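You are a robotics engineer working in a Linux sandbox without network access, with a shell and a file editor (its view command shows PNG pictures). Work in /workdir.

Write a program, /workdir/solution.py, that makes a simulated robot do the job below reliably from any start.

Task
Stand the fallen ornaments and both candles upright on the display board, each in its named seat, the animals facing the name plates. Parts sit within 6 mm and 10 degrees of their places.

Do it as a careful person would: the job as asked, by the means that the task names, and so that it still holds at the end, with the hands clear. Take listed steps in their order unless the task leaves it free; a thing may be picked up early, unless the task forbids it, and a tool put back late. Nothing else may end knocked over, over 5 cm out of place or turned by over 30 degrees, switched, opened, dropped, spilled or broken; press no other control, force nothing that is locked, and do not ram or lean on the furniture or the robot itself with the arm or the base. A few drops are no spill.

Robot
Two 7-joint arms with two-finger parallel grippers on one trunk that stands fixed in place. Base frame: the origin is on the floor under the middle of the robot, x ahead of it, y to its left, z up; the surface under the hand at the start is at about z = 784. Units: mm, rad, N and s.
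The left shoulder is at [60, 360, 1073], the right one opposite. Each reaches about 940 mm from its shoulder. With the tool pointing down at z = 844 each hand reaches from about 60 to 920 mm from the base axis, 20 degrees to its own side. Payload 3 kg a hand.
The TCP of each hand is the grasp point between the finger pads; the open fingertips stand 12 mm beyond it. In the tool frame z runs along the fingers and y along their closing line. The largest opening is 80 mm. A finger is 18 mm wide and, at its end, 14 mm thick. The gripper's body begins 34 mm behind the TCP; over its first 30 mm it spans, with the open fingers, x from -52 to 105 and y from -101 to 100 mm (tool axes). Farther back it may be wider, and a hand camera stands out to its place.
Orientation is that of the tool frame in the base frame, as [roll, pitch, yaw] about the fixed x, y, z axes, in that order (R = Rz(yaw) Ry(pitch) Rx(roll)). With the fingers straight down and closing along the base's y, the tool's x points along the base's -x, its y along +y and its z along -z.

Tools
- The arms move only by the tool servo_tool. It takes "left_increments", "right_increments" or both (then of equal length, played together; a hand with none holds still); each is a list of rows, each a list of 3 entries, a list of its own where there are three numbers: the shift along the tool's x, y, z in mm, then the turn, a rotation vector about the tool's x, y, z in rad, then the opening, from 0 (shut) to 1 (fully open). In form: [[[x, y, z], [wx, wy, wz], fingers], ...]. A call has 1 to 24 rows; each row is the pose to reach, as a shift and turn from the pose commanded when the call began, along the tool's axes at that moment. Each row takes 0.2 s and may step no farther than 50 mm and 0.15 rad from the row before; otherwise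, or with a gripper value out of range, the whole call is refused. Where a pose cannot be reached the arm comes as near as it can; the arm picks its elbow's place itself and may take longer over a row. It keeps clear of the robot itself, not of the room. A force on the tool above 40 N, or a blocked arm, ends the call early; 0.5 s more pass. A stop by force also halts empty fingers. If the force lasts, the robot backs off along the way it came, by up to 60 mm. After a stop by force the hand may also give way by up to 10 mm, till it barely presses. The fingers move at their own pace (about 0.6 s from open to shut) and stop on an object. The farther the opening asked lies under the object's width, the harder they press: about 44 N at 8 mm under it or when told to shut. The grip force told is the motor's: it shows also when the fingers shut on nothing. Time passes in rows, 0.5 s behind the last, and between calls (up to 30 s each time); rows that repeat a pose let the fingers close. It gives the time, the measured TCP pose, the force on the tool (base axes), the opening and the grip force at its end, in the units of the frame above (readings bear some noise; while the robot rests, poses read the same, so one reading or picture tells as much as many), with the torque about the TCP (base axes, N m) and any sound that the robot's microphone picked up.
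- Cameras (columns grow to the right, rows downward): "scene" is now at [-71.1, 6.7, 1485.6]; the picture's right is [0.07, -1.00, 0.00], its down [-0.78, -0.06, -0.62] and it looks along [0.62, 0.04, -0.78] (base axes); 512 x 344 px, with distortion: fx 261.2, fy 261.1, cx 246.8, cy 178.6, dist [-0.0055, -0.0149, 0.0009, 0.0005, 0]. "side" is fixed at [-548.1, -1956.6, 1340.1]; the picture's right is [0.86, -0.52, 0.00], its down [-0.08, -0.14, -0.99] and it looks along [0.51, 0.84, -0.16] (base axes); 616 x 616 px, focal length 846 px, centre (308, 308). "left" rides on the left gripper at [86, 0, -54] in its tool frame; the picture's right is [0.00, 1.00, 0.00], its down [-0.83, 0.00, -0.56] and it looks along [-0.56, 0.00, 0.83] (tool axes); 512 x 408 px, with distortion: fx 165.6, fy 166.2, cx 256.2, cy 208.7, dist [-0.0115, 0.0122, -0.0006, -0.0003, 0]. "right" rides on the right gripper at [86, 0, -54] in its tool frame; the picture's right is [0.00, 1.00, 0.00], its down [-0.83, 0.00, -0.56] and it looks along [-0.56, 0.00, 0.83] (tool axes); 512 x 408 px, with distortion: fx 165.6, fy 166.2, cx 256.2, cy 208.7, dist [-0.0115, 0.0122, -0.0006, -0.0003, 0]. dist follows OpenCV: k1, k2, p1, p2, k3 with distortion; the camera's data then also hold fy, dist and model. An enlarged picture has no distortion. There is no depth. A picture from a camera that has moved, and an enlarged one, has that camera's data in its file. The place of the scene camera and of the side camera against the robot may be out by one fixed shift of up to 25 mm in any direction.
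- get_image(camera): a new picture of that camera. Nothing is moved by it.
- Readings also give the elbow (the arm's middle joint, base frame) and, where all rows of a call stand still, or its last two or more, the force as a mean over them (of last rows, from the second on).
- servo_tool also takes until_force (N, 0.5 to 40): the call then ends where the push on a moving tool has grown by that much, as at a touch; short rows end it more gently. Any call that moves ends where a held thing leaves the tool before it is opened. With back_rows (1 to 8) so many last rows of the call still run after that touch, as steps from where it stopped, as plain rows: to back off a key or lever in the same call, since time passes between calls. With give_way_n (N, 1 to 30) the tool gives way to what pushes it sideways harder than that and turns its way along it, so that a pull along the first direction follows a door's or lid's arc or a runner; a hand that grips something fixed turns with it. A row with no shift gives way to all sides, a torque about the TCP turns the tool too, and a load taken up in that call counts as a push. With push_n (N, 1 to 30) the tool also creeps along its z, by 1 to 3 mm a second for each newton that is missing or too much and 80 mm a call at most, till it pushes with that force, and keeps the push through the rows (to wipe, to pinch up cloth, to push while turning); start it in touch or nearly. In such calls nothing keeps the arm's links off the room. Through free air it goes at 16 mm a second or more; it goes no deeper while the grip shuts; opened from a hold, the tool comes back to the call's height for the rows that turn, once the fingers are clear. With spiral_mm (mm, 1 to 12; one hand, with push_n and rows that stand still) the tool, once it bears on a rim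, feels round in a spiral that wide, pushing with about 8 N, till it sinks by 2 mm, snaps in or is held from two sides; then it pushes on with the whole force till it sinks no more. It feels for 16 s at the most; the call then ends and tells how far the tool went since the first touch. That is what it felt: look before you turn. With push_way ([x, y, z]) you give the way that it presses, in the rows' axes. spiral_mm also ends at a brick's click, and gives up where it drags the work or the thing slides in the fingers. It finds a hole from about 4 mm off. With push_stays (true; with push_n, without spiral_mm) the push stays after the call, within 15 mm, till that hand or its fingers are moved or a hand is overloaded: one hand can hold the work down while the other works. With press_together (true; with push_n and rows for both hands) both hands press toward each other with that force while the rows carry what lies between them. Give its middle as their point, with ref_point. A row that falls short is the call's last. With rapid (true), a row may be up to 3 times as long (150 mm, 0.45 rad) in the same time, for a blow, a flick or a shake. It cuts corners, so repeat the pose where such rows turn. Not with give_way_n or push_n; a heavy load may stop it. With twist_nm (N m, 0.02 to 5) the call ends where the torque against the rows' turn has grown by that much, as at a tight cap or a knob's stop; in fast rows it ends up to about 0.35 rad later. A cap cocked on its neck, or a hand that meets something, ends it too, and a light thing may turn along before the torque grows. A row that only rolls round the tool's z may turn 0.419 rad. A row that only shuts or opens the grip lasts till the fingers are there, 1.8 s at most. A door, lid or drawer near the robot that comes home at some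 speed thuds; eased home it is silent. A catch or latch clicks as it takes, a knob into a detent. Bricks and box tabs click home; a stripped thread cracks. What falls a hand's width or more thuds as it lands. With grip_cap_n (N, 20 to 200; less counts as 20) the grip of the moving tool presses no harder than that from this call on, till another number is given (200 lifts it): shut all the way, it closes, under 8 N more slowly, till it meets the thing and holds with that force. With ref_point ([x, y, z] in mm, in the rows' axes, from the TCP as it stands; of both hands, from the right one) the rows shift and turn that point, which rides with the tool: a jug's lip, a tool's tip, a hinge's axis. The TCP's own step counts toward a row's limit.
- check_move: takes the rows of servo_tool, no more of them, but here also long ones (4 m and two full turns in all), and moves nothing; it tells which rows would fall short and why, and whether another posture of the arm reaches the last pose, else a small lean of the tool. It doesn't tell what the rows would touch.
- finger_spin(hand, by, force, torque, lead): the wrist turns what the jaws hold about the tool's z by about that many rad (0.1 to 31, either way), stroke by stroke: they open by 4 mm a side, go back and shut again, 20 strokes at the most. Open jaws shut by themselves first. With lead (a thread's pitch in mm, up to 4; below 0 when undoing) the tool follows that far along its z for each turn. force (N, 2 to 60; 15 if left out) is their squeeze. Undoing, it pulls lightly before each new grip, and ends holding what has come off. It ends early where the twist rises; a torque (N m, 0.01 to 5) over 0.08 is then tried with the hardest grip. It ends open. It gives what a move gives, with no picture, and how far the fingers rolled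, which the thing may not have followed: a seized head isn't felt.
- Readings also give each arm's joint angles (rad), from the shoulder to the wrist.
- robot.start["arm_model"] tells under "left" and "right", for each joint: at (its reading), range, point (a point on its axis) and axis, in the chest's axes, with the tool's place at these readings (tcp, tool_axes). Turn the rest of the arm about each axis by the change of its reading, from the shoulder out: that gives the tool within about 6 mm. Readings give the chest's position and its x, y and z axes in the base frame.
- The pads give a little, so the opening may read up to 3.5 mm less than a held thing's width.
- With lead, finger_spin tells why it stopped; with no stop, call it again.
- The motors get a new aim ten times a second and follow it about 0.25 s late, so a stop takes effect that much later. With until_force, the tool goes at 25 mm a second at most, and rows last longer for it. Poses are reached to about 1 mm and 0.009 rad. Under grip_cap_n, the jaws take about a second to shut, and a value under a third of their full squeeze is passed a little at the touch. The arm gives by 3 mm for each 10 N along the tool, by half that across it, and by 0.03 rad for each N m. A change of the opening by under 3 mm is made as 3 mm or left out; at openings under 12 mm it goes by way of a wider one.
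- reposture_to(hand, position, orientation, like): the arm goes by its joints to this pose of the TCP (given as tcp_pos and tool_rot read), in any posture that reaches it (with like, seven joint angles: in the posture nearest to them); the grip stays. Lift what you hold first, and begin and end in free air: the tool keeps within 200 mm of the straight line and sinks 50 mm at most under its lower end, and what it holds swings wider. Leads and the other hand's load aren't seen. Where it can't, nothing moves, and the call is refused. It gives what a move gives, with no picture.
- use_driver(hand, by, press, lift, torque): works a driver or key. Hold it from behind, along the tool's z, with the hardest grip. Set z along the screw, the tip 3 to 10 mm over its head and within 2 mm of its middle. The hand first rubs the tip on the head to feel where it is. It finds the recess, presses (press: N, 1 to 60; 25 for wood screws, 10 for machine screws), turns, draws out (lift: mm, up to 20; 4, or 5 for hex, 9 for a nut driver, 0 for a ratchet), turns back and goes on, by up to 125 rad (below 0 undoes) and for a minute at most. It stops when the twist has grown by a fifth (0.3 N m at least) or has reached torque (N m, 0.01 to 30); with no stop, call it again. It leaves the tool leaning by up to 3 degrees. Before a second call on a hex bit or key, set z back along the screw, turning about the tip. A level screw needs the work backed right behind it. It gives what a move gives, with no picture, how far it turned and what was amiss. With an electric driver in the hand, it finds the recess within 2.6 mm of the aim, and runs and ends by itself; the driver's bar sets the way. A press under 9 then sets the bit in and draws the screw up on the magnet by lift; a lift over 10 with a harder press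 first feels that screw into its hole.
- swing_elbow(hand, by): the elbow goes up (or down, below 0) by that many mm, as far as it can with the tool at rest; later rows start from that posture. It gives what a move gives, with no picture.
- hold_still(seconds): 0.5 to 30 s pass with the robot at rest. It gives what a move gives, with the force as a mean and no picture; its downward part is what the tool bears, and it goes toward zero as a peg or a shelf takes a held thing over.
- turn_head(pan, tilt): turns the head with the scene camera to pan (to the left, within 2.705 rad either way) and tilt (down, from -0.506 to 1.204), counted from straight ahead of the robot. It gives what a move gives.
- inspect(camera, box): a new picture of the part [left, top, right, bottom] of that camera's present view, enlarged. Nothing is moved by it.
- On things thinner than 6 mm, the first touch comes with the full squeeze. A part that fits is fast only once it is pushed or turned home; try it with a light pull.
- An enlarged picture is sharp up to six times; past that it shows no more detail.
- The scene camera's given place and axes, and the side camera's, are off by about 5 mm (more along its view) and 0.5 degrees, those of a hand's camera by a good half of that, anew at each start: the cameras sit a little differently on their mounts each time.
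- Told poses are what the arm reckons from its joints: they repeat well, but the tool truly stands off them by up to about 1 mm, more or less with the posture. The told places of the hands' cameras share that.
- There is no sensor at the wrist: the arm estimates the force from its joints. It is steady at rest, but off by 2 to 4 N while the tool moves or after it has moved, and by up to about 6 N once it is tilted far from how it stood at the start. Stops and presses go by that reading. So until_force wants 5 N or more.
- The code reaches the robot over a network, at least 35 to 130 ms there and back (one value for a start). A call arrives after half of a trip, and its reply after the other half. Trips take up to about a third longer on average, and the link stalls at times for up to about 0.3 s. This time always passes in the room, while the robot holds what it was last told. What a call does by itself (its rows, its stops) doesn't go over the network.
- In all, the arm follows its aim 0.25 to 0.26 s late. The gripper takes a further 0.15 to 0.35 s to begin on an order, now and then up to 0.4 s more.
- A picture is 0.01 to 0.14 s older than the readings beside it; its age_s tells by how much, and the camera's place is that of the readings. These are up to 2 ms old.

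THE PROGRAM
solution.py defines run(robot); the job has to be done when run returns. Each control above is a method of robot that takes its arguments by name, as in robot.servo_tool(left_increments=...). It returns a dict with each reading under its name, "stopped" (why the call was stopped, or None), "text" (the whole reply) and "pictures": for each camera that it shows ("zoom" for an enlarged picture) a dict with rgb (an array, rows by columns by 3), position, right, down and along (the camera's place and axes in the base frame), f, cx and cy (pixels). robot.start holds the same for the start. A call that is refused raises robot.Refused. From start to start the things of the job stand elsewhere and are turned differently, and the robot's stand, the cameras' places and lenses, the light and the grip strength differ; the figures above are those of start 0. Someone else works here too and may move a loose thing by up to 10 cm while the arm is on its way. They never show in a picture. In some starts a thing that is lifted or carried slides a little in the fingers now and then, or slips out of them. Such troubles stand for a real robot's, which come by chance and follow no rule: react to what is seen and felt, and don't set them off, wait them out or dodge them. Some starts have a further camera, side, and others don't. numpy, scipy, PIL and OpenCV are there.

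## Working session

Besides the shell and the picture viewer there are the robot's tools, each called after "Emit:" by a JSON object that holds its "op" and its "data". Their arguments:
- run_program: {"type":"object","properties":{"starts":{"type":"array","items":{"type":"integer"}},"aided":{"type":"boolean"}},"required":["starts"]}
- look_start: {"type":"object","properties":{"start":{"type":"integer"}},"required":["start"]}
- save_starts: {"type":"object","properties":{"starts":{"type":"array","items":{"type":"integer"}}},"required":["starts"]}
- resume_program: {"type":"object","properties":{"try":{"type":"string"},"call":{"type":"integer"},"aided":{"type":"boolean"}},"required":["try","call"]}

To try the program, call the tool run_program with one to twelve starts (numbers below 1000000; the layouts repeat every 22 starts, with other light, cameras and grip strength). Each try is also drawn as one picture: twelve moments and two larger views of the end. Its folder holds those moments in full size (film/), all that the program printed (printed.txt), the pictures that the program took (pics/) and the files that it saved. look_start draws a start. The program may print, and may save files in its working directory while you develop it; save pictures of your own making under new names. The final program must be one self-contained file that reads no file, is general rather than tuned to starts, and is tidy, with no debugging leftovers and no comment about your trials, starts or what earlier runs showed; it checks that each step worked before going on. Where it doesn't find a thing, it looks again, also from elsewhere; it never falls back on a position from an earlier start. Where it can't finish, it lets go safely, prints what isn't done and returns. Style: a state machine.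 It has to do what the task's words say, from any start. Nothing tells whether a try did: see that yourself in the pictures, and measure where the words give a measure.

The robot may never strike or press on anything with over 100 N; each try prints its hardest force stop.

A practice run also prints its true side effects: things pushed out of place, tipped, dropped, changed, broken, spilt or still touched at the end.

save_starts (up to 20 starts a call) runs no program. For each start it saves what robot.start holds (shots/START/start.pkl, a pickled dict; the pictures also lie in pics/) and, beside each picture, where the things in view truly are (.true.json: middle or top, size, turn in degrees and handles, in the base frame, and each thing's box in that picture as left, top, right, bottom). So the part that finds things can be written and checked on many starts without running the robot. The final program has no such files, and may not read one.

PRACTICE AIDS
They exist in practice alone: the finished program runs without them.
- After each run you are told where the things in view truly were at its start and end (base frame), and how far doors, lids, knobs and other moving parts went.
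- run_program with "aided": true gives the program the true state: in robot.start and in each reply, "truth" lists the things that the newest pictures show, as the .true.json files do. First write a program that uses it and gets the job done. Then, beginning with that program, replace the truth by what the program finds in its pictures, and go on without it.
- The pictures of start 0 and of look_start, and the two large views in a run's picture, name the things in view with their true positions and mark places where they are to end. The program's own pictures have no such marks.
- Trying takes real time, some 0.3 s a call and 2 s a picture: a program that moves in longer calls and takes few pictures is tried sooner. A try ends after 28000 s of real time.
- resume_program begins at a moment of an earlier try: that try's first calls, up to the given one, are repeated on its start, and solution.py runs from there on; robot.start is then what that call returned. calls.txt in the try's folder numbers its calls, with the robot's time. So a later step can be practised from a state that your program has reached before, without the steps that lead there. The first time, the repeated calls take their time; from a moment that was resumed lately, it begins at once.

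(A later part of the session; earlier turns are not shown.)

```bash
cd /workdir && python3 - <<'E'
def sub(f,a,b,n=1):
    s=open('src/'+f).read(); assert s.count(a)>=1,(f,a); assert n!=1 or s.count(a)==1,(f,a,s.count(a)); open('src/'+f,'w').write(s.replace(a,b))
sub('66_search.py','''def zoom_on(camera, shape, frame, margin=25):
    if shape.leafy and camera.hand:
        return camera.look([(*apply(frame, Z * 50), 100)])
    return camera.look([(*apply(frame, shape.centre), shape.radius + margin)])
''','''def zoom_on(camera, shape, frame):
    """An enlarged picture of a thing. Over the board, the picture's place is set true by the board's edges."""
    cell, pot_alone = camera.cell, shape.leafy and camera.hand
    view = camera.look([(*apply(frame, Z * 40), 100) if pot_alone else (*apply(frame, shape.centre), shape.radius + 35)])
    if cell.on_board(frame[:3, 3]):
        board, met = calibrate(cell.board, [view], NEARBY_PLAY, FIXED, cell.screens() + [move_balls(frame, shape.balls)])
        if met > 0.6:
            view.told = cell.board @ inverse(board) @ view.told
    return view
''')
sub('66_search.py','''        score, (distance, angle) = agreement(shape, frame, view, screens), difference(frame, thing.pose, shape.centre)
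        if score > SURE and distance < 9 and angle < 12:
''','''        score = agreement(shape, frame, view, screens)
        if score > SURE and not departs(frame, thing.pose, 9, 12, shape.centre):
''')
s=open('src/66_search.py').read(); i=s.index('def locate(')
s=s[:i]+'''def locate(cell, thing, views):
    """Fits a thing that rests somewhere to the views, the newest first; that one has to bear it out."""
    shape, screens = thing.shape, cell.screens(thing)
    frames = [fit_resting(shape, thing.pose, views[:1], screens, reaches) for reaches in (NEAR_SEARCH, WIDE_SEARCH)]
    frames += [fit_resting(shape, nearest(seat.poses(cell.board), thing.pose), views[:1], screens)
               for seat in cell.free_seats(thing) if difference(seat.poses(cell.board)[0], thing.pose)[0] < 40]
    found = [(agreement(shape, frame, views[0], screens), frame) for frame in frames]
    if max(score for score, _ in found) < GOOD and not shape.leafy:
        score, frame = identify(cell, thing, views[0], thing.centre)
        found.append((score - 0.1, frame))
    score, frame = max(found, key=lambda one: one[0])
    if score < DOUBTFUL:
        thing.pose = thing.seat = None
        search(cell, thing, views[0].camera.look())
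        raise Trouble(f"the {thing.name} is not where it was")
    current = views[:1] + [view for view in views[1:] if not departs(
        frame, fit_resting(shape, frame, [view], screens), 5 if view.camera.hand else 10, 15, shape.centre)]
    thing.pose = fit_resting(shape, frame, current, screens)


def examine(cell, thing):
    """Takes a close look at the thing with a hand's camera. Returns the views that it was fitted to."""
    shape = thing.shape
    views = [zoom_on(cell.cameras["scene"], shape, thing.pose)]
    for hand in sorted(cell.hands.values(), key=lambda hand: np.linalg.norm(hand.arm.shoulder - thing.centre)):
        reach = plan_look(hand, shape.landmarks(thing.pose), 200, [views[0].eye], thing)
        if reach:
            hand.other.park()
            reach.enter()
            views.insert(0, zoom_on(cell.cameras[hand.name], shape, thing.pose))
            break
    locate(cell, thing, views)
    return views
'''
s=s.replace('GOOD, SURE = 0.7, 0.5','GOOD, SURE, DOUBTFUL = 0.7, 0.5, 0.42')
open('src/66_search.py','w').write(s)
E
cat > src/80_skills.py <<'E'


# ------------------------------------------------------------------ handling

RIM_HEIGHT = 4.7
RIM_SEARCH = ((0, 0), (0, 0), (2.5, 0), (-2.5, 0), (0, 2), (0, -2))


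def grip(hand, thing, grasp, frame):
    """Shuts the fingers on the thing at this pose, and checks by their opening that they hold it as meant."""
    width = hand.shut()
    if not grasp.width - 9 < width < min(grasp.width + 6, grasp.opening - 3):
        raise Trouble(f"the {hand.name} hand met {width:.0f} mm in place of the {thing.name}'s {grasp.width:.0f} mm")
    off = apply(inverse(frame @ grasp.tool), hand.tool[:3, 3]) * (1, 0, 1)
    hand.load, hand.grasp = thing, Grasp(grasp.tool @ pose(None, off), grasp.width)


def close_in(hand, thing, goal):
    if hand.line(backed(goal, 45), 10, PULL_N) or hand.feel(goal) > 4:
        raise Trouble(f"the {hand.name} hand met something on its way to the {thing.name}")


def pick_up(thing, reach, views):
    """Grips the thing. Returns False, without touching it, if a last look calls for another plan."""
    hand, grasp, shape = reach.hand, reach.grasp, thing.shape
    cell = hand.cell
    hand.other.park()
    hand.open(grasp.opening)
    reach.enter()
    views.insert(0, zoom_on(cell.cameras[hand.name], shape, thing.pose))
    locate(cell, thing, views)
    place = nearest(shape.variants(thing.pose), reach.place)
    goal = place @ grasp.tool
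    if departs(goal, reach.goal, 8, 8) or clearance(pick_obstacles(cell, thing), approaches(goal[None]), grasp.opening)[0] < 0:
        return False
    close_in(hand, thing, goal)
    grip(hand, thing, grasp, place)
    thing.pose, thing.seat, thing.picked_at = None, None, place
    thing.picks += 1
    return True


def measure_load(hand, helper):
    """Sees how the held thing sits in the fingers, with the hand's own camera and one that looks from the side."""
    def tried(guess, reaches, handicap):
        frame = fit(shape, guess, views, HELD_PLAY, screens, reaches, pads)
        return np.average([agreement(shape, frame, view, screens) for view in views], weights=(2, 1)) - handicap, frame

    cell, shape, believed = hand.cell, hand.load.shape, hand.load_pose
    views = [zoom_on(camera, shape, believed) for camera in (helper, cell.cameras[hand.name])]
    pads, screens = backed(hand.tool, -PAD_MIDDLE), cell.screens()
    found = [tried(believed, NEAR_SEARCH, 0), tried(believed, WIDE_SEARCH, 0.01)]
    if max(score for score, _ in found) < GOOD and abs(unit(views[0].eye - pads[:3, 3]) @ pads[:3, 1]) > 0.3:
        found += [tried(guess, NEAR_SEARCH, 0.04) for guess in held_guesses(views[0], shape, believed, pads, screens)]
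    score, frame = max(found, key=lambda one: one[0])
    if score > 0.35:
        hand.grasp = Grasp(inverse(frame) @ hand.tool, hand.grasp.width)
    return views


def hand_over(gives):
    """Passes the held thing to the other hand. Returns False if it has moved in the fingers too far for this plan."""
    giver, taker, grasp = gives.hand, gives.takes.hand, gives.takes.grasp
    thing, planned = giver.load, giver.grasp
    giver.travel(gives.joints[-1], gives.goal)
    taker.open(grasp.opening)
    gives.takes.enter()
    measure_load(giver, giver.cell.cameras[taker.name])
    goal = giver.load_pose @ grasp.tool
    if departs(giver.grasp.tool, planned.tool, 12, 15) or passing_gap(giver.grasp, grasp, inverse(giver.tool) @ goal) < 1:
        return False
    close_in(taker, thing, goal)
    grip(taker, thing, grasp, giver.load_pose)
    let_go(giver)
    taker.check({"stopped": None})
    return True


def let_go(hand):
    """Opens the fingers and draws the hand back along them."""
    opening = hand.grasp.opening
    hand.load = hand.grasp = None
    hand.open(opening)
    hand.line(backed(hand.tool, APPROACH), 6, PULL_N)


def post_watch(holder, goal):
    """Brings the other hand's camera to watch a setting down; if there is no room, the head's has to do."""
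    reach = plan_watch(holder, goal)
    if reach:
        reach.hand.open(OPENING)
        reach.enter()
    return holder.cell.cameras[reach.hand.name if reach else "scene"]


def lower(hand, goal):
    """Feels down to the goal and a little beyond. Returns how far above it the held thing came to bear."""
    hand.settle(shifted(goal, Z * (POCKET_DEPTH + 4)))
    hand.feel(shifted(goal, -Z * 7), 2)
    return hand.tool[2, 3] - goal[2, 3]


def set_down(reach):
    """Sets the held thing on the reach's place and returns the views of it there.

    Returns None, still holding it, if it has moved in the fingers too far for this plan.
    """
    hand, thing, place, seat = reach.hand, reach.hand.load, reach.place, reach.seat
    cell = hand.cell
    hand.other.park()
    reach.enter()
    watcher = post_watch(hand, reach.goal)
    for attempt, aside in enumerate(RIM_SEARCH):
        for height in (HOVER, 16)[bool(attempt):]:
            if hand.line(shifted(place @ hand.grasp.tool, Z * height), 6, PULL_N):
                raise Trouble(f"the {thing.name} met something on its way down")
            measure_load(hand, watcher)
            goal = place @ hand.grasp.tool
            if departs(goal, reach.goal, 15, 15) or clearance(cell.obstacles(hand), descents(goal[None]), hand.grasp.opening)[0] < 0:
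                return None
        height = lower(hand, shifted(goal, (*aside, 0)))
        measure_load(hand, watcher)
        if not seat or (height < RIM_HEIGHT and sits_in(cell, seat, hand.load_pose)):
            thing.pose = hand.load_pose
            let_go(hand)
            return [zoom_on(camera, thing.shape, thing.pose) for camera in (watcher, cell.cameras[hand.name])]
        hand.line(shifted(hand.tool, Z * 8), 4, PULL_N)
    raise Trouble(f"the {thing.name} does not go into its seat")


def shift_aside(hand):
    """Lifts the gripped thing a little and lays it down farther from the others."""
    thing, start = hand.load, hand.tool
    reach = plan_shifting(hand, thing, hand.grasp, thing.picked_at)
    if reach:
        shift = (reach.place - thing.picked_at)[:3, 3]
        hand.line(shifted(start, Z * 12 + shift * (0.5, 0, 0)), 4, PULL_N)
        hand.line(shifted(start, Z * 12 + shift), 5, PULL_N)
        hand.feel(shifted(hand.tool, Z * (start[2, 3] - hand.tool[2, 3])), 2)
    thing.pose = shifted(thing.picked_at, (hand.tool - start)[:3, 3] * (1, 1, 0))
    let_go(hand)


def sits_in(cell, seat, frame):
    """Whether a thing at this pose stands in the seat: in place, facing the right way, with no foot on the rim."""
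    off = inverse(nearest(seat.poses(cell.board), frame)) @ frame
    feet = apply(off, border(np.zeros(3), seat.half - 4, seat.round)[0])
    return not departs(off, np.eye(4), 5, 180 if seat.round else 8) and is_upright(off) and feet[:, 2].max() < RIM_HEIGHT


def check_seat(cell, thing, views):
    """Measures whether the thing stands in a free seat of its name, and notes that seat."""
    thing.seat = None
    for seat in cell.free_seats(thing) if is_upright(thing.pose) else ():
        if difference(seat.poses(cell.board)[0], thing.pose)[0] < 12 and sits_in(
                cell, seat, fit(thing.shape, thing.pose, views, SEATED_PLAY, cell.screens(thing))):
            thing.seat = seat
    return thing.seat is not None
E
python3 - <<'E'
def sub(f,a,b,n=1):
    s=open('/workdir/src/'+f).read(); assert s.count(a)>=1,(f,a); assert n!=1 or s.count(a)==1,(f,a,s.count(a)); open('/workdir/src/'+f,'w').write(s.replace(a,b))
sub('90_job.py','''            self.reach.hand.withdraw()
            self.reach = plan_pick''','''            self.reach = plan_pick''')
sub('90_job.py','''        self.holder.withdraw()
        measure_load(self.holder, "scene")
        return self.route
''','''        self.holder.withdraw()
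        return self.route
''')
sub('90_job.py','''        if not hand_over(self.reach):
            self.count_replan()
            self.holder.other.withdraw()
            self.holder.other.park()
            return self.route
        self.purposes = ("stand",)
        self.holder.other.withdraw()
        self.holder.other.park()
        return self.lift

    def place(self):
        if not set_down(self.reach):
            self.count_replan()
            self.holder.withdraw()
            return self.route
        self.reach.hand.withdraw()
        return self.verify if self.reach.seat else self.survey

    def verify(self):
        cell, thing = self.cell, self.thing
        if not check_seat(cell, thing, examine(cell, thing)):
            raise Trouble(f"the {thing.name} does not stand in its seat")
        print(f"the {thing.name} stands in its seat")
        return self.survey
''','''        if hand_over(self.reach):
            self.purposes = ("stand",)
        else:
            self.count_replan()
        self.holder.other.park()
        return self.route

    def place(self):
        self.views = set_down(self.reach)
        if self.views:
            return self.verify
        self.count_replan()
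        self.holder.other.park()
        return self.lift

    def verify(self):
        cell, thing = self.cell, self.thing
        locate(cell, thing, self.views)
        if self.reach.seat:
            if not check_seat(cell, thing, self.views):
                raise Trouble(f"the {thing.name} does not stand in its seat")
            print(f"the {thing.name} stands in its seat")
        return self.survey
''')
sub('90_job.py','''        steps += [step for hand in self.cell.hands.values() for step in (hand.withdraw, hand.park)] * self.aligned
''','''        steps += [self.cell.park_hands, *(hand.park for hand in self.cell.hands.values())] * self.aligned
''')
sub('../dev/trace.py','''def lower(hand,goal):''','''def lower(hand,goal):''')
sub('../dev/trace.py','''_cal=calibrate
def calibrate(board,views,bp,cp,screens=()):
    b,m=_cal(board,views,bp,cp,screens); log('   board',[v.number for v in views],six(inverse(board)@b),round(m,2)); return b,m
''','''_cal=calibrate
def calibrate(board,views,bp,cp,screens=()):
    b,m=_cal(board,views,bp,cp,screens)
    if len(views)>1 or m<0.7: log('   board',[v.number for v in views],six(inverse(board)@b),round(m,2))
    if len(views)==1 and m>0.6: REC[views[0].number]['anchor']=board@inverse(b)
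    return b,m
_si=sits_in
def sits_in(cell,seat,frame):
    r=_si(cell,seat,frame); log('   sits',r,six(inverse(nearest(seat.poses(cell.board),frame))@frame).round(1),vs_truth(cell,seat.name,frame)); return r
_pw=plan_watch
def plan_watch(holder,goal):
    t=time.process_time(); r=_pw(holder,goal)
    log('   watch',r and (round(r.cost,1),(apply(r.goal,holder.cell.cameras[r.hand.name].mount[:3,3])-goal[:3,3]).round()),f'{time.process_time()-t:.1f}s'); return r
''')
s=open('/workdir/dev/trace.py').read(); a=s.index('_cs=check_seat'); b=s.index('_pg=passing_gap'); open('/workdir/dev/trace.py','w').write(s[:a]+s[b:])
sub('../dev/offline.py','''    def __init__(s,name): s.name=name;''','''    def __init__(s,name): s.cell=None; s.name=name;''')
sub('../dev/offline.py','''    d['cams']=cams
''','''    d['cams']=cams; cc=Cell.__new__(Cell); cc.board=d['board']
    for c in cams.values(): c.cell=cc
''')
sub('../dev/offline.py','''v.rec=r; v.number=i; return v''','''v.rec=r; v.number=i; v.told=r.get('anchor',np.eye(4))@v.told; return v''')
E
cat > /tmp/a.py <<'E'
for name in ('lion','panda','rhino','tiger'):
    S=SHAPES[name]; t=time.time(); G=S.grasps; print(name,len(G),len([g for g in G if seats_directly(S,g)]),round(time.time()-t,1))
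    for g in G:
        if abs(g.tool[1,2])>0.75 and abs(g.tool[0,2])<0.05 and g.tool[1,2]<0 and g.tool[2,1]>0:
            P=partners(S,g)
            print('  giver',g.tool[:3,3].round(),'lean',round(g.lean),'w',round(g.width,1),'c',round(g.cost,1),'->',[(round(c,1),o.tool[[0,2],3].round().tolist(),round(o.lean),round(o.width),round(passing_gap(g,o,inverse(g.tool)@o.tool),1)) for c,o in P[:1]])
E
tools/run.sh /tmp/a.py
```

```text
lion 776 64 0.7
  giver [-0.  3. 36.] lean 130 w 26.0 c 0.4 -> []
  giver [-0.  5. 33.] lean 130 w 26.0 c 0.6 -> []
  giver [-3.  3. 36.] lean 130 w 25.1 c 0.7 -> [(3.5, [25.0, 38.0], 40, 30, np.float64(3.1))]
  giver [-3.  5. 33.] lean 130 w 25.1 c 0.8 -> [(3.5, [25.0, 38.0], 40, 30, np.float64(3.1))]
  giver [ 0.  3. 36.] lean 120 w 26.0 c 0.3 -> []
  giver [ 0.  6. 34.] lean 120 w 26.0 c 0.5 -> []
  giver [-3.  3. 36.] lean 120 w 25.1 c 0.7 -> [(3.4, [25.0, 38.0], 40, 30, np.float64(3.4))]
  giver [-3.  6. 34.] lean 120 w 25.1 c 0.8 -> [(3.4, [25.0, 38.0], 40, 30, np.float64(3.4))]
  giver [ 0.  3. 37.] lean 110 w 26.0 c 0.2 -> []
  giver [ 0.  6. 36.] lean 110 w 26.0 c 0.4 -> [(2.8, [25.0, 38.0], 40, 30, np.float64(4.8))]
  giver [-3.  3. 37.] lean 110 w 25.1 c 0.6 -> [(3.6, [25.0, 38.0], 40, 30, np.float64(2.9))]
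  giver [-3.  6. 36.] lean 110 w 25.1 c 0.7 -> [(2.4, [25.0, 38.0], 40, 30, np.float64(5.8))]
  giver [-0.  3. 37.] lean 100 w 26.0 c 0.1 -> []
  giver [-0.  7. 37.] lean 100 w 26.0 c 0.3 -> [(3.1, [25.0, 38.0], 40, 30, np.float64(3.9))]
  giver [-3.  3. 37.] lean 100 w 25.1 c 0.4 -> []
  giver [-3.  7. 37.] lean 100 w 25.1 c 0.6 -> [(2.4, [25.0, 38.0], 40, 30, np.float64(5.9))]
  giver [ 0.  3. 38.] lean 90 w 26.0 c 0.0 -> []
  giver [ 0.  6. 38.] lean 90 w 26.0 c 0.2 -> []
  giver [-3.  3. 38.] lean 90 w 25.1 c 0.3 -> [(3.7, [25.0, 38.0], 40, 30, np.float64(2.7))]
  giver [-3.  6. 38.] lean 90 w 25.1 c 0.3 -> [(3.7, [25.0, 38.0], 40, 30, np.float64(2.7))]
  giver [-0.  3. 38.] lean 80 w 26.0 c 0.1 -> []
  giver [-0.  6. 39.] lean 80 w 26.0 c 0.3 -> []
  giver [-3.  3. 38.] lean 80 w 25.1 c 0.2 -> []
  giver [-3.  6. 39.] lean 80 w 25.1 c 0.4 -> []
  giver [ 0.  3. 39.] lean 70 w 26.0 c 0.2 -> []
  giver [ 0.  6. 40.] lean 70 w 26.0 c 0.4 -> []
  giver [-3.  3. 39.] lean 70 w 25.1 c 0.3 -> []
  giver [-3.  6. 40.] lean 70 w 25.1 c 0.5 -> []
  giver [ 0.  2. 39.] lean 60 w 26.0 c 0.3 -> []
  giver [ 0.  5. 41.] lean 60 w 26.0 c 0.5 -> []
  giver [-3.  2. 39.] lean 60 w 25.1 c 0.4 -> []
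  giver [-3.  5. 41.] lean 60 w 25.1 c 0.6 -> []
  giver [-0.  2. 39.] lean 50 w 26.0 c 0.4 -> []
  giver [-0.  5. 42.] lean 50 w 26.0 c 0.6 -> []
  giver [-3.  2. 39.] lean 50 w 25.1 c 0.6 -> []
  giver [-3.  5. 42.] lean 50 w 25.1 c 0.7 -> []
panda 520 66 0.5
  giver [-0.  3. 34.] lean 130 w 32.4 c 0.6 -> []
  giver [-0.  5. 31.] lean 130 w 32.4 c 0.7 -> []
  giver [ 0.  3. 34.] lean 120 w 32.6 c 0.4 -> []
  giver [ 0.  6. 32.] lean 120 w 32.6 c 0.6 -> []
  giver [ 0.  3. 34.] lean 110 w 33.2 c 0.4 -> []
  giver [ 0.  6. 33.] lean 110 w 33.2 c 0.5 -> [(3.2, [24.0, 39.0], 40, 34, np.float64(3.8))]
  giver [-0.  3. 35.] lean 100 w 33.6 c 0.2 -> []
  giver [-0.  6. 34.] lean 100 w 33.6 c 0.4 -> []
  giver [ 0.  3. 35.] lean 90 w 33.7 c 0.2 -> []
  giver [ 0.  6. 35.] lean 90 w 33.7 c 0.2 -> []
  giver [-0.  3. 36.] lean 80 w 33.6 c 0.1 -> []
  giver [-0.  6. 36.] lean 80 w 33.6 c 0.3 -> []
  giver [ 0.  3. 36.] lean 70 w 33.2 c 0.2 -> []
  giver [ 0.  6. 38.] lean 70 w 33.2 c 0.4 -> []
  giver [ 0.  2. 37.] lean 60 w 32.6 c 0.4 -> []
  giver [ 0.  5. 39.] lean 60 w 32.6 c 0.6 -> []
  giver [-0.  2. 37.] lean 50 w 32.4 c 0.5 -> []
  giver [-0.  5. 40.] lean 50 w 32.4 c 0.7 -> []
rhino 436 64 0.6
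  giver [-0.  3. 35.] lean 130 w 33.9 c 0.5 -> []
  giver [-0.  5. 32.] lean 130 w 33.9 c 0.6 -> []
  giver [ 0.  3. 35.] lean 120 w 33.9 c 0.4 -> []
  giver [ 0.  6. 34.] lean 120 w 33.9 c 0.5 -> []
  giver [ 0.  3. 36.] lean 110 w 33.9 c 0.3 -> []
  giver [ 0.  6. 35.] lean 110 w 33.9 c 0.5 -> []
  giver [-0.  3. 36.] lean 100 w 33.9 c 0.2 -> []
  giver [-0.  7. 36.] lean 100 w 33.9 c 0.4 -> []
  giver [ 0.  3. 37.] lean 90 w 33.9 c 0.1 -> []
  giver [ 0.  6. 37.] lean 90 w 33.9 c 0.2 -> []
  giver [-0.  3. 38.] lean 80 w 33.9 c 0.2 -> []
  giver [-0.  6. 38.] lean 80 w 33.9 c 0.3 -> []
  giver [ 0.  2. 38.] lean 70 w 33.9 c 0.2 -> []
  giver [ 0.  6. 39.] lean 70 w 33.9 c 0.4 -> []
  giver [ 0.  2. 38.] lean 60 w 33.9 c 0.4 -> []
  giver [ 0.  5. 40.] lean 60 w 33.9 c 0.5 -> []
  giver [-0.  2. 39.] lean 50 w 33.9 c 0.5 -> []
  giver [-0.  4. 41.] lean 50 w 33.9 c 0.6 -> []
tiger 769 63 0.7
  giver [-3.  2. 36.] lean 130 w 27.7 c 0.4 -> []
  giver [-3.  5. 34.] lean 130 w 27.7 c 0.6 -> []
  giver [-6.  2. 36.] lean 130 w 27.4 c 0.8 -> [(3.2, [22.0, 44.0], 30, 32, np.float64(3.0))]
  giver [-6.  5. 34.] lean 130 w 27.4 c 1.0 -> [(2.8, [22.0, 44.0], 30, 32, np.float64(4.0))]
  giver [-3.  3. 37.] lean 120 w 27.8 c 0.3 -> []
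  giver [-3.  6. 35.] lean 120 w 27.8 c 0.5 -> []
  giver [-6.  3. 37.] lean 120 w 27.6 c 0.8 -> [(3.3, [22.0, 44.0], 30, 32, np.float64(2.9))]
  giver [-6.  6. 35.] lean 120 w 27.6 c 1.0 -> [(3.3, [22.0, 44.0], 30, 32, np.float64(2.9))]
  giver [-3.  3. 37.] lean 110 w 27.9 c 0.2 -> []
  giver [-3.  6. 36.] lean 110 w 27.9 c 0.4 -> [(3.7, [23.0, 43.0], 40, 32, np.float64(3.4))]
  giver [-6.  3. 37.] lean 110 w 27.6 c 0.7 -> [(3.3, [22.0, 44.0], 30, 32, np.float64(2.9))]
  giver [-6.  6. 36.] lean 110 w 27.6 c 0.8 -> [(2.8, [23.0, 43.0], 40, 32, np.float64(5.6))]
  giver [-3.  3. 38.] lean 100 w 27.9 c 0.1 -> []
  giver [-3.  6. 37.] lean 100 w 27.9 c 0.3 -> [(3.3, [23.0, 43.0], 40, 32, np.float64(4.3))]
  giver [-6.  3. 38.] lean 100 w 27.7 c 0.7 -> []
  giver [-6.  6. 37.] lean 100 w 27.7 c 0.9 -> [(2.8, [23.0, 43.0], 40, 32, np.float64(5.6))]
  giver [-3.  3. 38.] lean 90 w 27.9 c 0.0 -> []
  giver [-3.  6. 38.] lean 90 w 27.9 c 0.2 -> [(3.9, [23.0, 43.0], 40, 32, np.float64(3.0))]
  giver [-6.  3. 38.] lean 90 w 27.7 c 0.8 -> []
  giver [-6.  6. 38.] lean 90 w 27.7 c 1.0 -> [(3.1, [23.0, 43.0], 40, 32, np.float64(4.9))]
  giver [-3.  3. 39.] lean 80 w 27.9 c 0.1 -> []
  giver [-3.  6. 39.] lean 80 w 27.9 c 0.3 -> []
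  giver [-6.  3. 39.] lean 80 w 27.7 c 1.0 -> []
  giver [-6.  6. 39.] lean 80 w 27.7 c 1.2 -> []
  giver [-3.  3. 39.] lean 70 w 27.9 c 0.2 -> []
  giver [-3.  6. 40.] lean 70 w 27.9 c 0.4 -> []
  giver [-6.  3. 39.] lean 70 w 27.6 c 1.1 -> []
  giver [-6.  6. 40.] lean 70 w 27.6 c 1.3 -> []
  giver [-3.  3. 40.] lean 60 w 27.8 c 0.3 -> []
  giver [-3.  6. 41.] lean 60 w 27.8 c 0.5 -> []
  giver [-6.  2. 40.] lean 60 w 27.6 c 1.2 -> []
  giver [-6.  6. 41.] lean 60 w 27.6 c 1.4 -> []
  giver [-3.  2. 40.] lean 50 w 27.7 c 0.4 -> []
  giver [-3.  5. 42.] lean 50 w 27.7 c 0.6 -> []
  giver [-6.  2. 40.] lean 50 w 27.4 c 1.3 -> []
  giver [-6.  5. 42.] lean 50 w 27.4 c 1.5 -> []
```

```bash
cd /workdir && cat > /tmp/a.py <<'E'
for name in ('lion','panda','rhino','tiger'):
    S=SHAPES[name]; t=time.time(); G=S.grasps; print(name); rows={}
    for g in G:
        if g.tool[1,2]<-0.4 and g.tool[2,1]>0.5 and g.tool[0,2]>-0.05:
            P=partners(S,g); roll=round(math.degrees(math.atan2(g.tool[1,1],g.tool[2,1])))
            if P: rows.setdefault(roll,[]).append((g.cost+P[0][0],g,P[0][1]))
    for roll in sorted(rows):
        print(' roll',roll,len(rows[roll]),[(round(c,1),round(math.degrees(math.asin(g.tool[0,2]))),g.tool[:2,3].round().tolist(),o.tool[[0,2],3].round().tolist(),round(o.lean),round(float(passing_gap(g,o,inverse(g.tool)@o.tool)),1)) for c,g,o in sorted(rows[roll],key=lambda r:r[0])[:2]])
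E
tools/run.sh /tmp/a.py
```

```text
lion
 roll -40 1 [(np.float64(2.6), 50, [-8.0, 5.0], [24.0, 39.0], 30, 8.4)]
 roll 0 8 [(np.float64(2.0), 20, [-1.0, 3.0], [23.0, 39.0], 20, 8.8), (np.float64(2.0), 20, [-2.0, 6.0], [23.0, 39.0], 20, 9.8)]
 roll 10 4 [(np.float64(1.9), 10, [-1.0, 6.0], [24.0, 39.0], 30, 8.5), (np.float64(2.6), 10, [-1.0, 3.0], [24.0, 39.0], 30, 5.1)]
 roll 20 5 [(np.float64(2.4), 10, [-1.0, 6.0], [24.0, 39.0], 30, 8.7), (np.float64(2.7), 10, [-1.0, 3.0], [24.0, 39.0], 30, 5.9)]
 roll 30 4 [(np.float64(3.0), 10, [-1.0, 3.0], [24.0, 39.0], 30, 6.1), (np.float64(3.1), 10, [-1.0, 6.0], [24.0, 39.0], 30, 6.3)]
 roll 40 2 [(np.float64(4.2), 0, [-3.0, 3.0], [25.0, 38.0], 40, 3.1), (np.float64(4.3), 0, [-3.0, 5.0], [25.0, 38.0], 40, 3.1)]
panda
 roll -40 3 [(np.float64(2.5), 50, [-5.0, 4.0], [21.0, 36.0], 40, 11.0), (np.float64(2.6), 50, [-5.0, 5.0], [21.0, 36.0], 40, 8.9)]
 roll -30 1 [(np.float64(2.9), 50, [-5.0, 6.0], [24.0, 39.0], 40, 10.0)]
 roll 20 1 [(np.float64(3.7), 0, [0.0, 6.0], [24.0, 39.0], 40, 3.8)]
rhino
 roll -40 3 [(np.float64(2.7), 50, [-8.0, 6.0], [23.0, 39.0], 30, 7.4), (np.float64(3.2), 50, [-5.0, 4.0], [22.0, 35.0], 40, 11.8)]
 roll 40 1 [(np.float64(4.0), 10, [-1.0, 5.0], [23.0, 39.0], 30, 3.9)]
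tiger
 roll -40 3 [(np.float64(2.3), 50, [-11.0, 6.0], [22.0, 44.0], 30, 9.4), (np.float64(2.6), 50, [-8.0, 4.0], [22.0, 44.0], 30, 6.5)]
 roll -30 2 [(np.float64(2.7), 50, [-8.0, 6.0], [23.0, 43.0], 40, 12.5), (np.float64(3.1), 50, [-8.0, 4.0], [23.0, 43.0], 40, 12.9)]
 roll -10 2 [(np.float64(3.2), 30, [-6.0, 6.0], [20.0, 44.0], 10, 3.4), (np.float64(3.5), 20, [-8.0, 7.0], [20.0, 44.0], 10, 3.1)]
 roll 0 5 [(np.float64(2.2), 10, [-4.0, 6.0], [22.0, 44.0], 30, 7.8), (np.float64(2.5), 10, [-7.0, 6.0], [20.0, 41.0], 30, 8.1)]
 roll 10 4 [(np.float64(2.1), 10, [-4.0, 6.0], [20.0, 41.0], 30, 7.7), (np.float64(2.8), 10, [-4.0, 3.0], [22.0, 44.0], 30, 5.0)]
 roll 20 5 [(np.float64(2.5), 10, [-4.0, 6.0], [20.0, 41.0], 30, 7.7), (np.float64(2.7), 10, [-4.0, 3.0], [22.0, 44.0], 30, 6.5)]
 roll 30 2 [(np.float64(4.0), 0, [-6.0, 3.0], [22.0, 44.0], 30, 2.9), (np.float64(4.2), 0, [-6.0, 6.0], [22.0, 44.0], 30, 2.9)]
 roll 40 2 [(np.float64(3.8), 0, [-6.0, 5.0], [22.0, 44.0], 30, 4.0), (np.float64(4.1), 0, [-6.0, 2.0], [22.0, 44.0], 30, 3.0)]
```

```bash
cd /workdir && cat > dev/turn.py <<'E'

# ---- experiment: turntable and trial grips
def turntable(giver):
    cell,helper=giver.cell,giver.other; side=np.sign(giver.arm.shoulder[1]); name=giver.load.name
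    helper.park()
    tools=np.array([tool_pose((380,20*side,1000),(0.25,-side,0),turn(Y,a)@Z) for a in range(0,360,15)])
    J,C=giver.arm.postures(tools); ob=cell.obstacles(giver)
    opts=[(abs(J[i,k,6]+0.8)+C[i,k]*.2,i,k) for i in range(len(tools)) for k in range(J.shape[1]) if np.isfinite(C[i,k]) and giver.gap(J[i,k][None],ob,40)[0]>20]
    _,i,k=min(opts); giver.travel(J[i,k],tools[i]); T0=giver.tool; sense=np.sign((giver.arm.links(giver.joints[None])[0,6,:3,:3]@giver.arm.axes[6])@T0[:3,2])
    centre=T0[:3,3]; ball=np.array([[*centre,85]]); sweep=move_balls(T0,np.array([(0,0,-75,112)],float))
    for want,rolls in ((unit((0,-side*0.35,1)),range(-150,151,25)),(unit((0.25,-side,0.45)),range(150,-151,-50))):
        giver.line(T0)
        room=cell.obstacles(helper); room=Obstacles(room.boxes.boxes,[room.balls,ball,sweep])
        r=plan_view(helper,centre[None],190,room,Obstacles([(np.eye(4),*ROBOT_STAND)],[]),lambda w:12*np.linalg.norm(w-want,axis=1),(-30,-15,0,15,30,42))
        if not r: log('no view'); continue
        helper.open(80); r.enter(); TAG[0]='turn '+name
        for a in rolls:
            try: giver.line(T0@pose(turn(Z,a)))
            except Trouble as e: log('roll',a,e); continue
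            cell.cameras[helper.name].look([(*apply(giver.load_pose,giver.load.shape.centre),giver.load.shape.radius+8)])
            if a%100==0: cell.cameras[giver.name].look([(*apply(giver.load_pose,giver.load.shape.centre),giver.load.shape.radius+8)])
    giver.line(T0); helper.park()
_ho=hand_over
DONE=set()
def hand_over(gives):
    giver,taker,grasp=gives.hand,gives.takes.hand,gives.takes.grasp; name=giver.load.name; cell=giver.cell
    if name in DONE: return _ho(gives)
    DONE.add(name); turntable(giver); TAG[0]='probe '+name
    giver.travel(gives.joints[-1],gives.goal); taker.open(grasp.opening); gives.takes.enter()
    for x,z in ((17,33),(20,33),(23,33),(26,33),(20,38),(23,38),(26,38)):
        measure_load(giver,cell.cameras[taker.name])
        t=backed(tool_pose((x,0,z),(-math.sin(40*DEG),0,-math.cos(40*DEG)),grasp.tool[:3,1]),PAD_MIDDLE+2); g=Grasp(t,grasp.width)
        goal=giver.load_pose@t; gap=passing_gap(giver.grasp,g,inverse(giver.tool)@goal)
        if gap<0.5: log('   PROBE',name,x,z,'gap',round(gap,1)); continue
        try:
            taker.line(backed(goal,70)); taker.line(backed(goal,45),10,PULL_N); d=taker.feel(goal); f0=np.array(taker.reading('contact_force')); w=taker.shut(); cell.call('hold_still',seconds=1)
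            log('   PROBE',name,x,z,'gap',round(gap,1),'short',round(d,1),'w',w,taker.width,'df',(np.array(taker.reading('contact_force'))-f0)@giver.load_pose[:3,:3],'giver w',giver.width)
            taker.open(grasp.opening); taker.line(backed(taker.tool,70),6,PULL_N)
        except Trouble as e: log('   PROBE',e); raise
    taker.line(gives.takes.entry)
    return _ho(gives)
ORDER=("tiger","panda","rhino","lion","spray","candle","candle","flowers")
STOP_AFTER='lion'
MOST_TROUBLES=6
E
tools/build.sh dev/record.py dev/trace.py dev/turn.py && cat dev/plan0.py > /tmp/a.py && echo "
for n in (13,5): play(n)" >> /tmp/a.py && tools/run.sh /tmp/a.py; ls shots
```

```text
2335 /workdir/solution.py
start 13 freshener True
   -- panda ('seat', 'stand', 'pass')
   -- rhino ('seat', 'stand', 'pass')
   lion r pass c8.1 at[-1. -6. 38.] lean90/11 w26 -> at[24.  0. 39.] lean30 pc2.0 c1.2 on2.0 3.5s
   -- panda ('seat', 'stand', 'pass')
   -- rhino ('seat', 'stand', 'pass')
   spray l stand c4.2 at[ 0. -3. 61.] lean80/7 w35 on0.6 1.8s
   -- panda ('seat', 'stand', 'pass')
   -- rhino ('seat', 'stand', 'pass')
   spray r seat c1.5 at[ 0.  0. 80.] lean0/0 w35 on1.1 0.3s
   -- panda ('seat', 'stand', 'pass')
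   -- rhino ('seat', 'stand', 'pass')
   candle l pass c5.4 at[ 0. -5. 27.] lean130/42 w49 -> at[ 0.  0. 43.] lean0 pc0.3 c1.2 on0.2 4.0s
   -- panda ('seat', 'stand', 'pass')
   -- rhino ('seat', 'stand', 'pass')
   candle r seat c1.4 at[ 0. -1. 43.] lean10/9 w50 on0.7 1.9s
   -- panda ('seat', 'stand', 'pass')
   -- rhino ('seat', 'stand', 'pass')
   -- tiger ('seat', 'stand', 'pass')
   flowers r shift c0.9 at[-22.   0.  30.] lean90/7 w63 [-15. -30.   0.] on0.5 1.3s
   -- panda ('seat', 'stand', 'pass')
   -- rhino ('seat', 'stand', 'pass')
   tiger r pass c10.3 at[-3.  6. 37.] lean100/11 w28 -> at[23.  0. 43.] lean40 pc3.3 c1.1 on2.7 1.2s
   -- panda ('seat', 'stand', 'pass')
   -- rhino ('seat', 'stand', 'pass')
   flowers r shift c1.4 at[-22.   0.  30.] lean90/7 w63 [ -5. -30.   0.] on1.5 0.1s
   -- panda ('seat', 'stand', 'pass')
   -- rhino ('seat', 'stand', 'pass')
   -- flowers ('shift',)
   panda r lay c15.1 at[ 0. -6. 34.] lean100/3 w34 on0.5 1.2s
   panda r pass c8.2 at[ 0. -6. 33.] lean110/7 w33 -> at[24.  0. 39.] lean40 pc3.2 c1.1 on1.8 1.4s
   rhino r pass c9.9 at[-1. -5. 32.] lean129/19 w34 -> at[23.  0. 39.] lean30 pc2.8 c1.2 on1.7 1.0s
   flowers r seat c5.5 at[-26.   0.  25.] lean84/2 w60 on3.8 0.1s
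undone []
start 5 freshener False
   -- panda ('seat', 'stand', 'pass')
   -- rhino ('seat', 'stand', 'pass')
   lion l pass c6.7 at[-1. -6. 38.] lean90/11 w26 -> at[24.  0. 39.] lean30 pc2.0 c1.0 on1.9 1.0s
   -- panda ('seat', 'stand', 'pass')
   -- rhino ('seat', 'stand', 'pass')
   spray l stand c4.1 at[ 0. -3. 61.] lean80/7 w35 on0.5 0.9s
   -- panda ('seat', 'stand', 'pass')
   -- rhino ('seat', 'stand', 'pass')
   spray l seat c2.5 at[ 0. -1. 79.] lean10/10 w35 on1.0 0.4s
   -- panda ('seat', 'stand', 'pass')
   -- rhino ('seat', 'stand', 'pass')
   -- candle ('seat', 'stand', 'pass')
   candle l seat c1.3 at[ 0. -1. 43.] lean10/9 w50 on0.5 1.8s
   -- panda ('seat', 'stand', 'pass')
   -- rhino ('seat', 'stand', 'pass')
   candle l pass c10.0 at[ 0. -6. 31.] lean90/60 w60 -> at[ 0.  2. 53.] lean20 pc1.5 c1.4 on1.0 1.0s
   -- panda ('seat', 'stand', 'pass')
   -- rhino ('seat', 'stand', 'pass')
   -- tiger ('seat', 'stand', 'pass')
   flowers r shift c1.0 at[-22.   0.  30.] lean90/7 w63 [-15. -30.   0.] on0.6 0.3s
   -- panda ('seat', 'stand', 'pass')
   -- rhino ('seat', 'stand', 'pass')
   -- tiger ('seat', 'stand', 'pass')
   flowers r shift c1.2 at[-22.   0.  30.] lean90/7 w63 [ -5. -30.   0.] on1.1 0.3s
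   -- panda ('seat', 'stand', 'pass')
   -- rhino ('seat', 'stand', 'pass')
   -- tiger ('seat', 'stand', 'pass')
   -- flowers ('shift',)
   panda l lay c15.1 at[ 0. -6. 34.] lean100/3 w34 on0.7 1.3s
   panda r pass c8.4 at[ 0. -6. 33.] lean110/7 w33 -> at[24.  0. 39.] lean40 pc3.2 c1.1 on3.1 1.3s
   rhino r pass c10.0 at[-1. -5. 32.] lean129/19 w34 -> at[23.  0. 39.] lean30 pc2.8 c1.2 on1.9 1.3s
   -- tiger ('seat', 'stand', 'pass')
   -- flowers ('shift',)
   -- tiger ('lay',)
   flowers r seat c5.6 at[-26.   0.  25.] lean84/2 w60 on3.8 0.6s
   -- tiger ('seat', 'stand', 'pass')
   -- tiger ('lay',)
undone ['tiger']
0
1
10
11
12
13
14
15
16
17
18
19
2
20
21
22
23
24
25
26
27
28
29
3
30
31
32
33
34
35
36
37
38
39
4
5
6
7
8
9
```

```bash
cd /workdir && python3 - <<'E'
s=open('src/35_shapes.py').read()
s=s.replace('''    flanks = [((x, 0, z), Y, ALL_ROUND, cost) for (x, z), cost in ((waist, 0), (shoulder, 0.3))]
''','''    flanks = [((waist[0], 0, waist[1]), Y, ALL_ROUND, 0)]
    flanks += [((shoulder[0] + ahead, 0, shoulder[1]), Y, range(0, 41, 10), 0.3 + ahead / 6) for ahead in (0, 2.5, 5)]
''')
open('src/35_shapes.py','w').write(s)
E
cat > /tmp/b.py <<'E'
for name in ('lion','panda','rhino','tiger'):
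    S=SHAPES[name]; t=time.time(); G=S.grasps; print(name); rows={}
    for g in G:
        if g.tool[1,2]<-0.4 and g.tool[2,1]>0.5 and g.tool[0,2]>-0.25:
            P=partners(S,g); roll=round(math.degrees(math.atan2(g.tool[1,1],g.tool[2,1])))
            if P: rows.setdefault(roll,[]).append((g.cost+P[0][0],g,P[0][1]))
    for roll in sorted(rows):
        print(' roll',roll,len(rows[roll]),[(round(float(c),1),round(math.degrees(math.asin(g.tool[0,2]))),g.tool[:2,3].round().tolist(),o.tool[[0,2],3].round().tolist(),round(o.lean),round(float(passing_gap(g,o,inverse(g.tool)@o.tool)),1)) for c,g,o in sorted(rows[roll],key=lambda r:r[0])[:2]])
E
tools/run.sh /tmp/b.py; cat dev/plan0.py > /tmp/a.py && echo "
for n in (13,1): play(n)" >> /tmp/a.py && tools/run.sh /tmp/a.py
```

```text
lion
 roll -40 3 [(2.6, 50, [-8.0, 5.0], [24.0, 39.0], 30, 8.4), (4.5, 40, [-7.0, 5.0], [30.0, 38.0], 40, 5.8)]
 roll 0 10 [(2.0, 20, [-1.0, 3.0], [23.0, 39.0], 20, 8.8), (2.0, 20, [-2.0, 6.0], [23.0, 39.0], 20, 9.8)]
 roll 10 5 [(1.9, 10, [-1.0, 6.0], [24.0, 39.0], 30, 8.5), (2.6, 10, [-1.0, 3.0], [24.0, 39.0], 30, 5.1)]
 roll 20 6 [(2.4, 10, [-1.0, 6.0], [24.0, 39.0], 30, 8.7), (2.7, 10, [-1.0, 3.0], [24.0, 39.0], 30, 5.9)]
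 roll 30 6 [(3.0, 10, [-1.0, 3.0], [24.0, 39.0], 30, 6.1), (3.1, 10, [-1.0, 6.0], [24.0, 39.0], 30, 6.3)]
 roll 40 5 [(3.4, 0, [-3.0, 3.0], [29.0, 39.0], 30, 6.5), (3.4, 0, [-3.0, 5.0], [29.0, 39.0], 30, 7.1)]
panda
 roll -40 4 [(2.5, 50, [-5.0, 4.0], [21.0, 36.0], 40, 11.0), (2.6, 50, [-5.0, 5.0], [21.0, 36.0], 40, 8.9)]
 roll -30 1 [(2.9, 50, [-5.0, 6.0], [24.0, 39.0], 40, 10.0)]
 roll 0 1 [(3.9, 0, [0.0, 6.0], [29.0, 39.0], 40, 4.5)]
 roll 10 1 [(4.1, 0, [-0.0, 6.0], [26.0, 39.0], 40, 3.6)]
 roll 20 1 [(3.7, 0, [0.0, 6.0], [24.0, 39.0], 40, 3.8)]
 roll 30 2 [(4.4, 0, [0.0, 6.0], [26.0, 36.0], 40, 3.7), (4.6, 0, [0.0, 3.0], [29.0, 39.0], 40, 3.4)]
 roll 40 2 [(4.5, 0, [-0.0, 5.0], [28.0, 40.0], 30, 3.5), (4.7, 0, [-0.0, 3.0], [29.0, 39.0], 40, 3.6)]
rhino
 roll -40 5 [(2.7, 50, [-8.0, 6.0], [23.0, 39.0], 30, 7.4), (3.0, 50, [-5.0, 4.0], [26.0, 39.0], 30, 7.3)]
 roll 20 1 [(4.7, 0, [0.0, 6.0], [28.0, 39.0], 30, 2.5)]
 roll 30 1 [(4.6, 0, [0.0, 6.0], [29.0, 38.0], 40, 4.2)]
 roll 40 3 [(3.4, 10, [-1.0, 5.0], [27.0, 39.0], 20, 7.2), (4.4, 0, [-0.0, 5.0], [28.0, 39.0], 30, 3.6)]
tiger
 roll -40 5 [(2.3, 50, [-11.0, 6.0], [22.0, 44.0], 30, 9.4), (2.6, 50, [-8.0, 4.0], [22.0, 44.0], 30, 6.5)]
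 roll -30 3 [(2.7, 50, [-8.0, 6.0], [25.0, 44.0], 30, 7.4), (3.0, 50, [-8.0, 4.0], [25.0, 44.0], 30, 7.6)]
 roll -10 2 [(3.2, 30, [-6.0, 6.0], [20.0, 44.0], 10, 3.4), (3.5, 20, [-8.0, 7.0], [20.0, 44.0], 10, 3.1)]
 roll 0 5 [(2.2, 10, [-4.0, 6.0], [22.0, 44.0], 30, 7.8), (2.5, 10, [-7.0, 6.0], [20.0, 41.0], 30, 8.1)]
 roll 10 5 [(2.1, 10, [-4.0, 6.0], [20.0, 41.0], 30, 7.7), (2.8, 10, [-4.0, 3.0], [22.0, 44.0], 30, 5.0)]
 roll 20 6 [(2.5, 10, [-4.0, 6.0], [20.0, 41.0], 30, 7.7), (2.7, 10, [-4.0, 3.0], [22.0, 44.0], 30, 6.5)]
 roll 30 5 [(3.4, 0, [-6.0, 3.0], [25.0, 44.0], 30, 5.4), (3.4, 0, [-6.0, 6.0], [27.0, 44.0], 30, 7.9)]
 roll 40 6 [(3.3, 0, [-6.0, 2.0], [27.0, 44.0], 30, 8.0), (3.3, 0, [-6.0, 5.0], [25.0, 44.0], 30, 6.5)]
start 13 freshener True
   panda r pass c8.6 at[ 0. -6. 34.] lean100/3 w34 -> at[26.  0. 39.] lean40 pc3.7 c0.8 on3.0 2.0s
   rhino r pass c9.8 at[ 0. -5. 32.] lean130/14 w34 -> at[28.  0. 39.] lean30 pc3.7 c1.3 on1.4 1.9s
   lion r pass c8.1 at[-1. -6. 38.] lean90/11 w26 -> at[24.  0. 39.] lean30 pc2.0 c1.2 on2.0 2.5s
   spray l stand c4.2 at[ 0. -3. 61.] lean80/7 w35 on0.7 1.6s
   spray r seat c1.5 at[ 0.  0. 80.] lean0/0 w35 on1.1 0.3s
   candle l pass c5.4 at[ 0. -5. 27.] lean130/42 w49 -> at[ 0.  0. 43.] lean0 pc0.3 c1.2 on0.2 3.6s
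   candle r seat c1.4 at[ 0. -1. 43.] lean10/9 w50 on0.7 1.6s
   -- tiger ('seat', 'stand', 'pass')
   flowers r shift c0.9 at[-22.   0.  30.] lean90/7 w63 [-15. -30.   0.] on0.5 1.4s
   tiger r pass c9.9 at[-3.  6. 37.] lean100/11 w28 -> at[26.  0. 43.] lean40 pc2.9 c1.1 on2.5 1.2s
   flowers r seat c5.5 at[-26.   0.  25.] lean84/2 w60 on3.8 0.1s
undone []
start 1 freshener False
   panda r pass c8.7 at[ 0. -6. 34.] lean100/3 w34 -> at[26.  0. 39.] lean40 pc3.7 c0.8 on3.6 1.3s
   rhino l pass c9.4 at[-1. -5. 32.] lean129/19 w34 -> at[27.  0. 39.] lean20 pc2.2 c1.1 on1.6 1.3s
   lion l pass c6.7 at[-1. -6. 38.] lean90/11 w26 -> at[24.  0. 39.] lean30 pc2.0 c1.0 on1.8 1.0s
   spray l stand c4.1 at[ 0. -3. 61.] lean80/7 w35 on0.6 0.8s
   spray l seat c1.3 at[ 0.  0. 80.] lean0/0 w35 on-0.2 0.3s
   -- candle ('seat', 'stand', 'pass')
   candle l seat c1.3 at[ 0. -1. 43.] lean10/9 w50 on0.5 1.5s
   -- candle ('seat', 'stand', 'pass')
   -- tiger ('seat', 'stand', 'pass')
   flowers r shift c1.0 at[-22.   0.  30.] lean90/7 w63 [-15. -30.   0.] on0.6 0.3s
   -- candle ('seat', 'stand', 'pass')
   -- tiger ('seat', 'stand', 'pass')
   flowers r shift c1.2 at[-22.   0.  30.] lean90/7 w63 [ -5. -30.   0.] on1.1 0.3s
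   -- candle ('seat', 'stand', 'pass')
   -- tiger ('seat', 'stand', 'pass')
   -- flowers ('shift',)
   -- candle ('lay',)
   tiger l lay c16.6 at[-3.  6. 38.] lean90/36 w28 on0.5 1.4s
   -- candle ('seat', 'stand', 'pass')
   tiger r pass c7.2 at[-4.  3. 38.] lean90/4 w28 -> at[20.  0. 41.] lean30 pc2.5 c1.1 on2.4 1.7s
   -- candle ('seat', 'stand', 'pass')
   -- flowers ('shift',)
   -- candle ('lay',)
   flowers r seat c5.6 at[-26.   0.  25.] lean84/2 w60 on3.8 0.5s
   -- candle ('seat', 'stand', 'pass')
   -- candle ('lay',)
undone ['candle']
```

```bash
cd /workdir && sed -i 's/PAD_MIDDLE+2)/PAD_MIDDLE+3.5)/; s/((17,33),(20,33),(23,33),(26,33),(20,38),(23,38),(26,38))/((18,33),(21,33),(24,33),(27,33),(21,38),(24,38),(27,38))/' dev/turn.py && tools/build.sh dev/record.py dev/trace.py dev/turn.py
```

```text
2336 /workdir/solution.py
```

Emit:
{"op": "run_program", "data": {"starts": [13], "aided": true}}

```text
start 13: the program ran to its end; ended at 307 s after 208 calls; force stops 0; side effects: none; picture: runs/019_start13/film.png
truly, at the start (base frame, mm): room spray bottle middle [676.0, 73.0, 806.0], turned -84.0 degrees; toy panda middle [676.0, -42.0, 807.0], turned -1.0 degrees; toy rhino middle [677.0, -159.0, 809.0], turned -171.0 degrees; gold candle middle [825.0, 90.0, 809.0], turned -53.0 degrees; gold candle middle [797.0, -65.0, 815.0], turned -86.0 degrees; toy lion middle [673.0, 185.0, 803.0], turned 6.0 degrees; toy tiger middle [852.0, -157.0, 801.0], turned 168.0 degrees; artificial flower pot middle [763.0, -375.0, 877.0], turned -104.0 degrees; flat tray middle [675.0, 12.0, 788.0], turned -89.0 degrees; air freshener lid catch middle [889.0, 217.0, 992.0], slid to -0.0 (shut 0.0, open 4.0); display board middle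 [518.0, -85.0, 792.0], turned -90.0 degrees; spray button middle [906.0, 220.0, 996.0], slid to -0.0 (shut 0.0, open 2.0); air freshener lid middle [879.0, 216.0, 892.0], turned to -0.0 degrees (shut 0.0, open 92.0); air freshener middle [899.0, 219.0, 890.0], turned -80.0 degrees; refill can middle [903.0, 218.0, 867.0], turned -74.0 degrees; socket switch middle [941.0, -97.0, 854.0], turned to -6.0 degrees (shut -6.0, open 6.0)
truly, at the end (base frame, mm): room spray bottle middle [676.0, 73.0, 806.0], turned -84.0 degrees; toy panda middle [363.0, 8.0, 804.0], turned 129.0 degrees; toy rhino middle [677.0, -159.0, 809.0], turned -171.0 degrees; gold candle middle [825.0, 90.0, 809.0], turned -53.0 degrees; gold candle middle [797.0, -65.0, 815.0], turned -86.0 degrees; toy lion middle [673.0, 185.0, 803.0], turned 6.0 degrees; toy tiger middle [852.0, -157.0, 801.0], turned 168.0 degrees; artificial flower pot middle [763.0, -375.0, 877.0], turned -104.0 degrees; candle snuffer middle [537.0, 558.0, 802.0], turned -88.0 degrees
truly, parts that move: air freshener lid catch slides from 0 (shut) to 4 (open) mm: -0 at the start, -0 to -0 on the way, -0 at the end; spray button slides from 0 (shut) to 2 (open) mm: -0 at the start, -0 to -0 on the way, -0 at the end; air freshener lid turns from 0 (shut) to 92 (open) degrees: -0 at the start, -0 to -0 on the way, -0 at the end; socket switch turns from -6 (shut) to 6 (open) degrees: -6 at the start, -6 to -6 on the way, -6 at the end
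place: reposture_to was refused: it found no way there; nothing moved
place: reposture_to was refused: it found no way there; nothing moved
place: reposture_to was refused: it found no way there; nothing moved
place: reposture_to was refused: it found no way there; nothing moved
place: reposture_to was refused: it found no way there; nothing moved
place: reposture_to was refused: it found no way there; nothing moved
finish: there was no way on for the panda
Not done: tiger, panda, rhino, lion, spray, candle, candle, flowers
```

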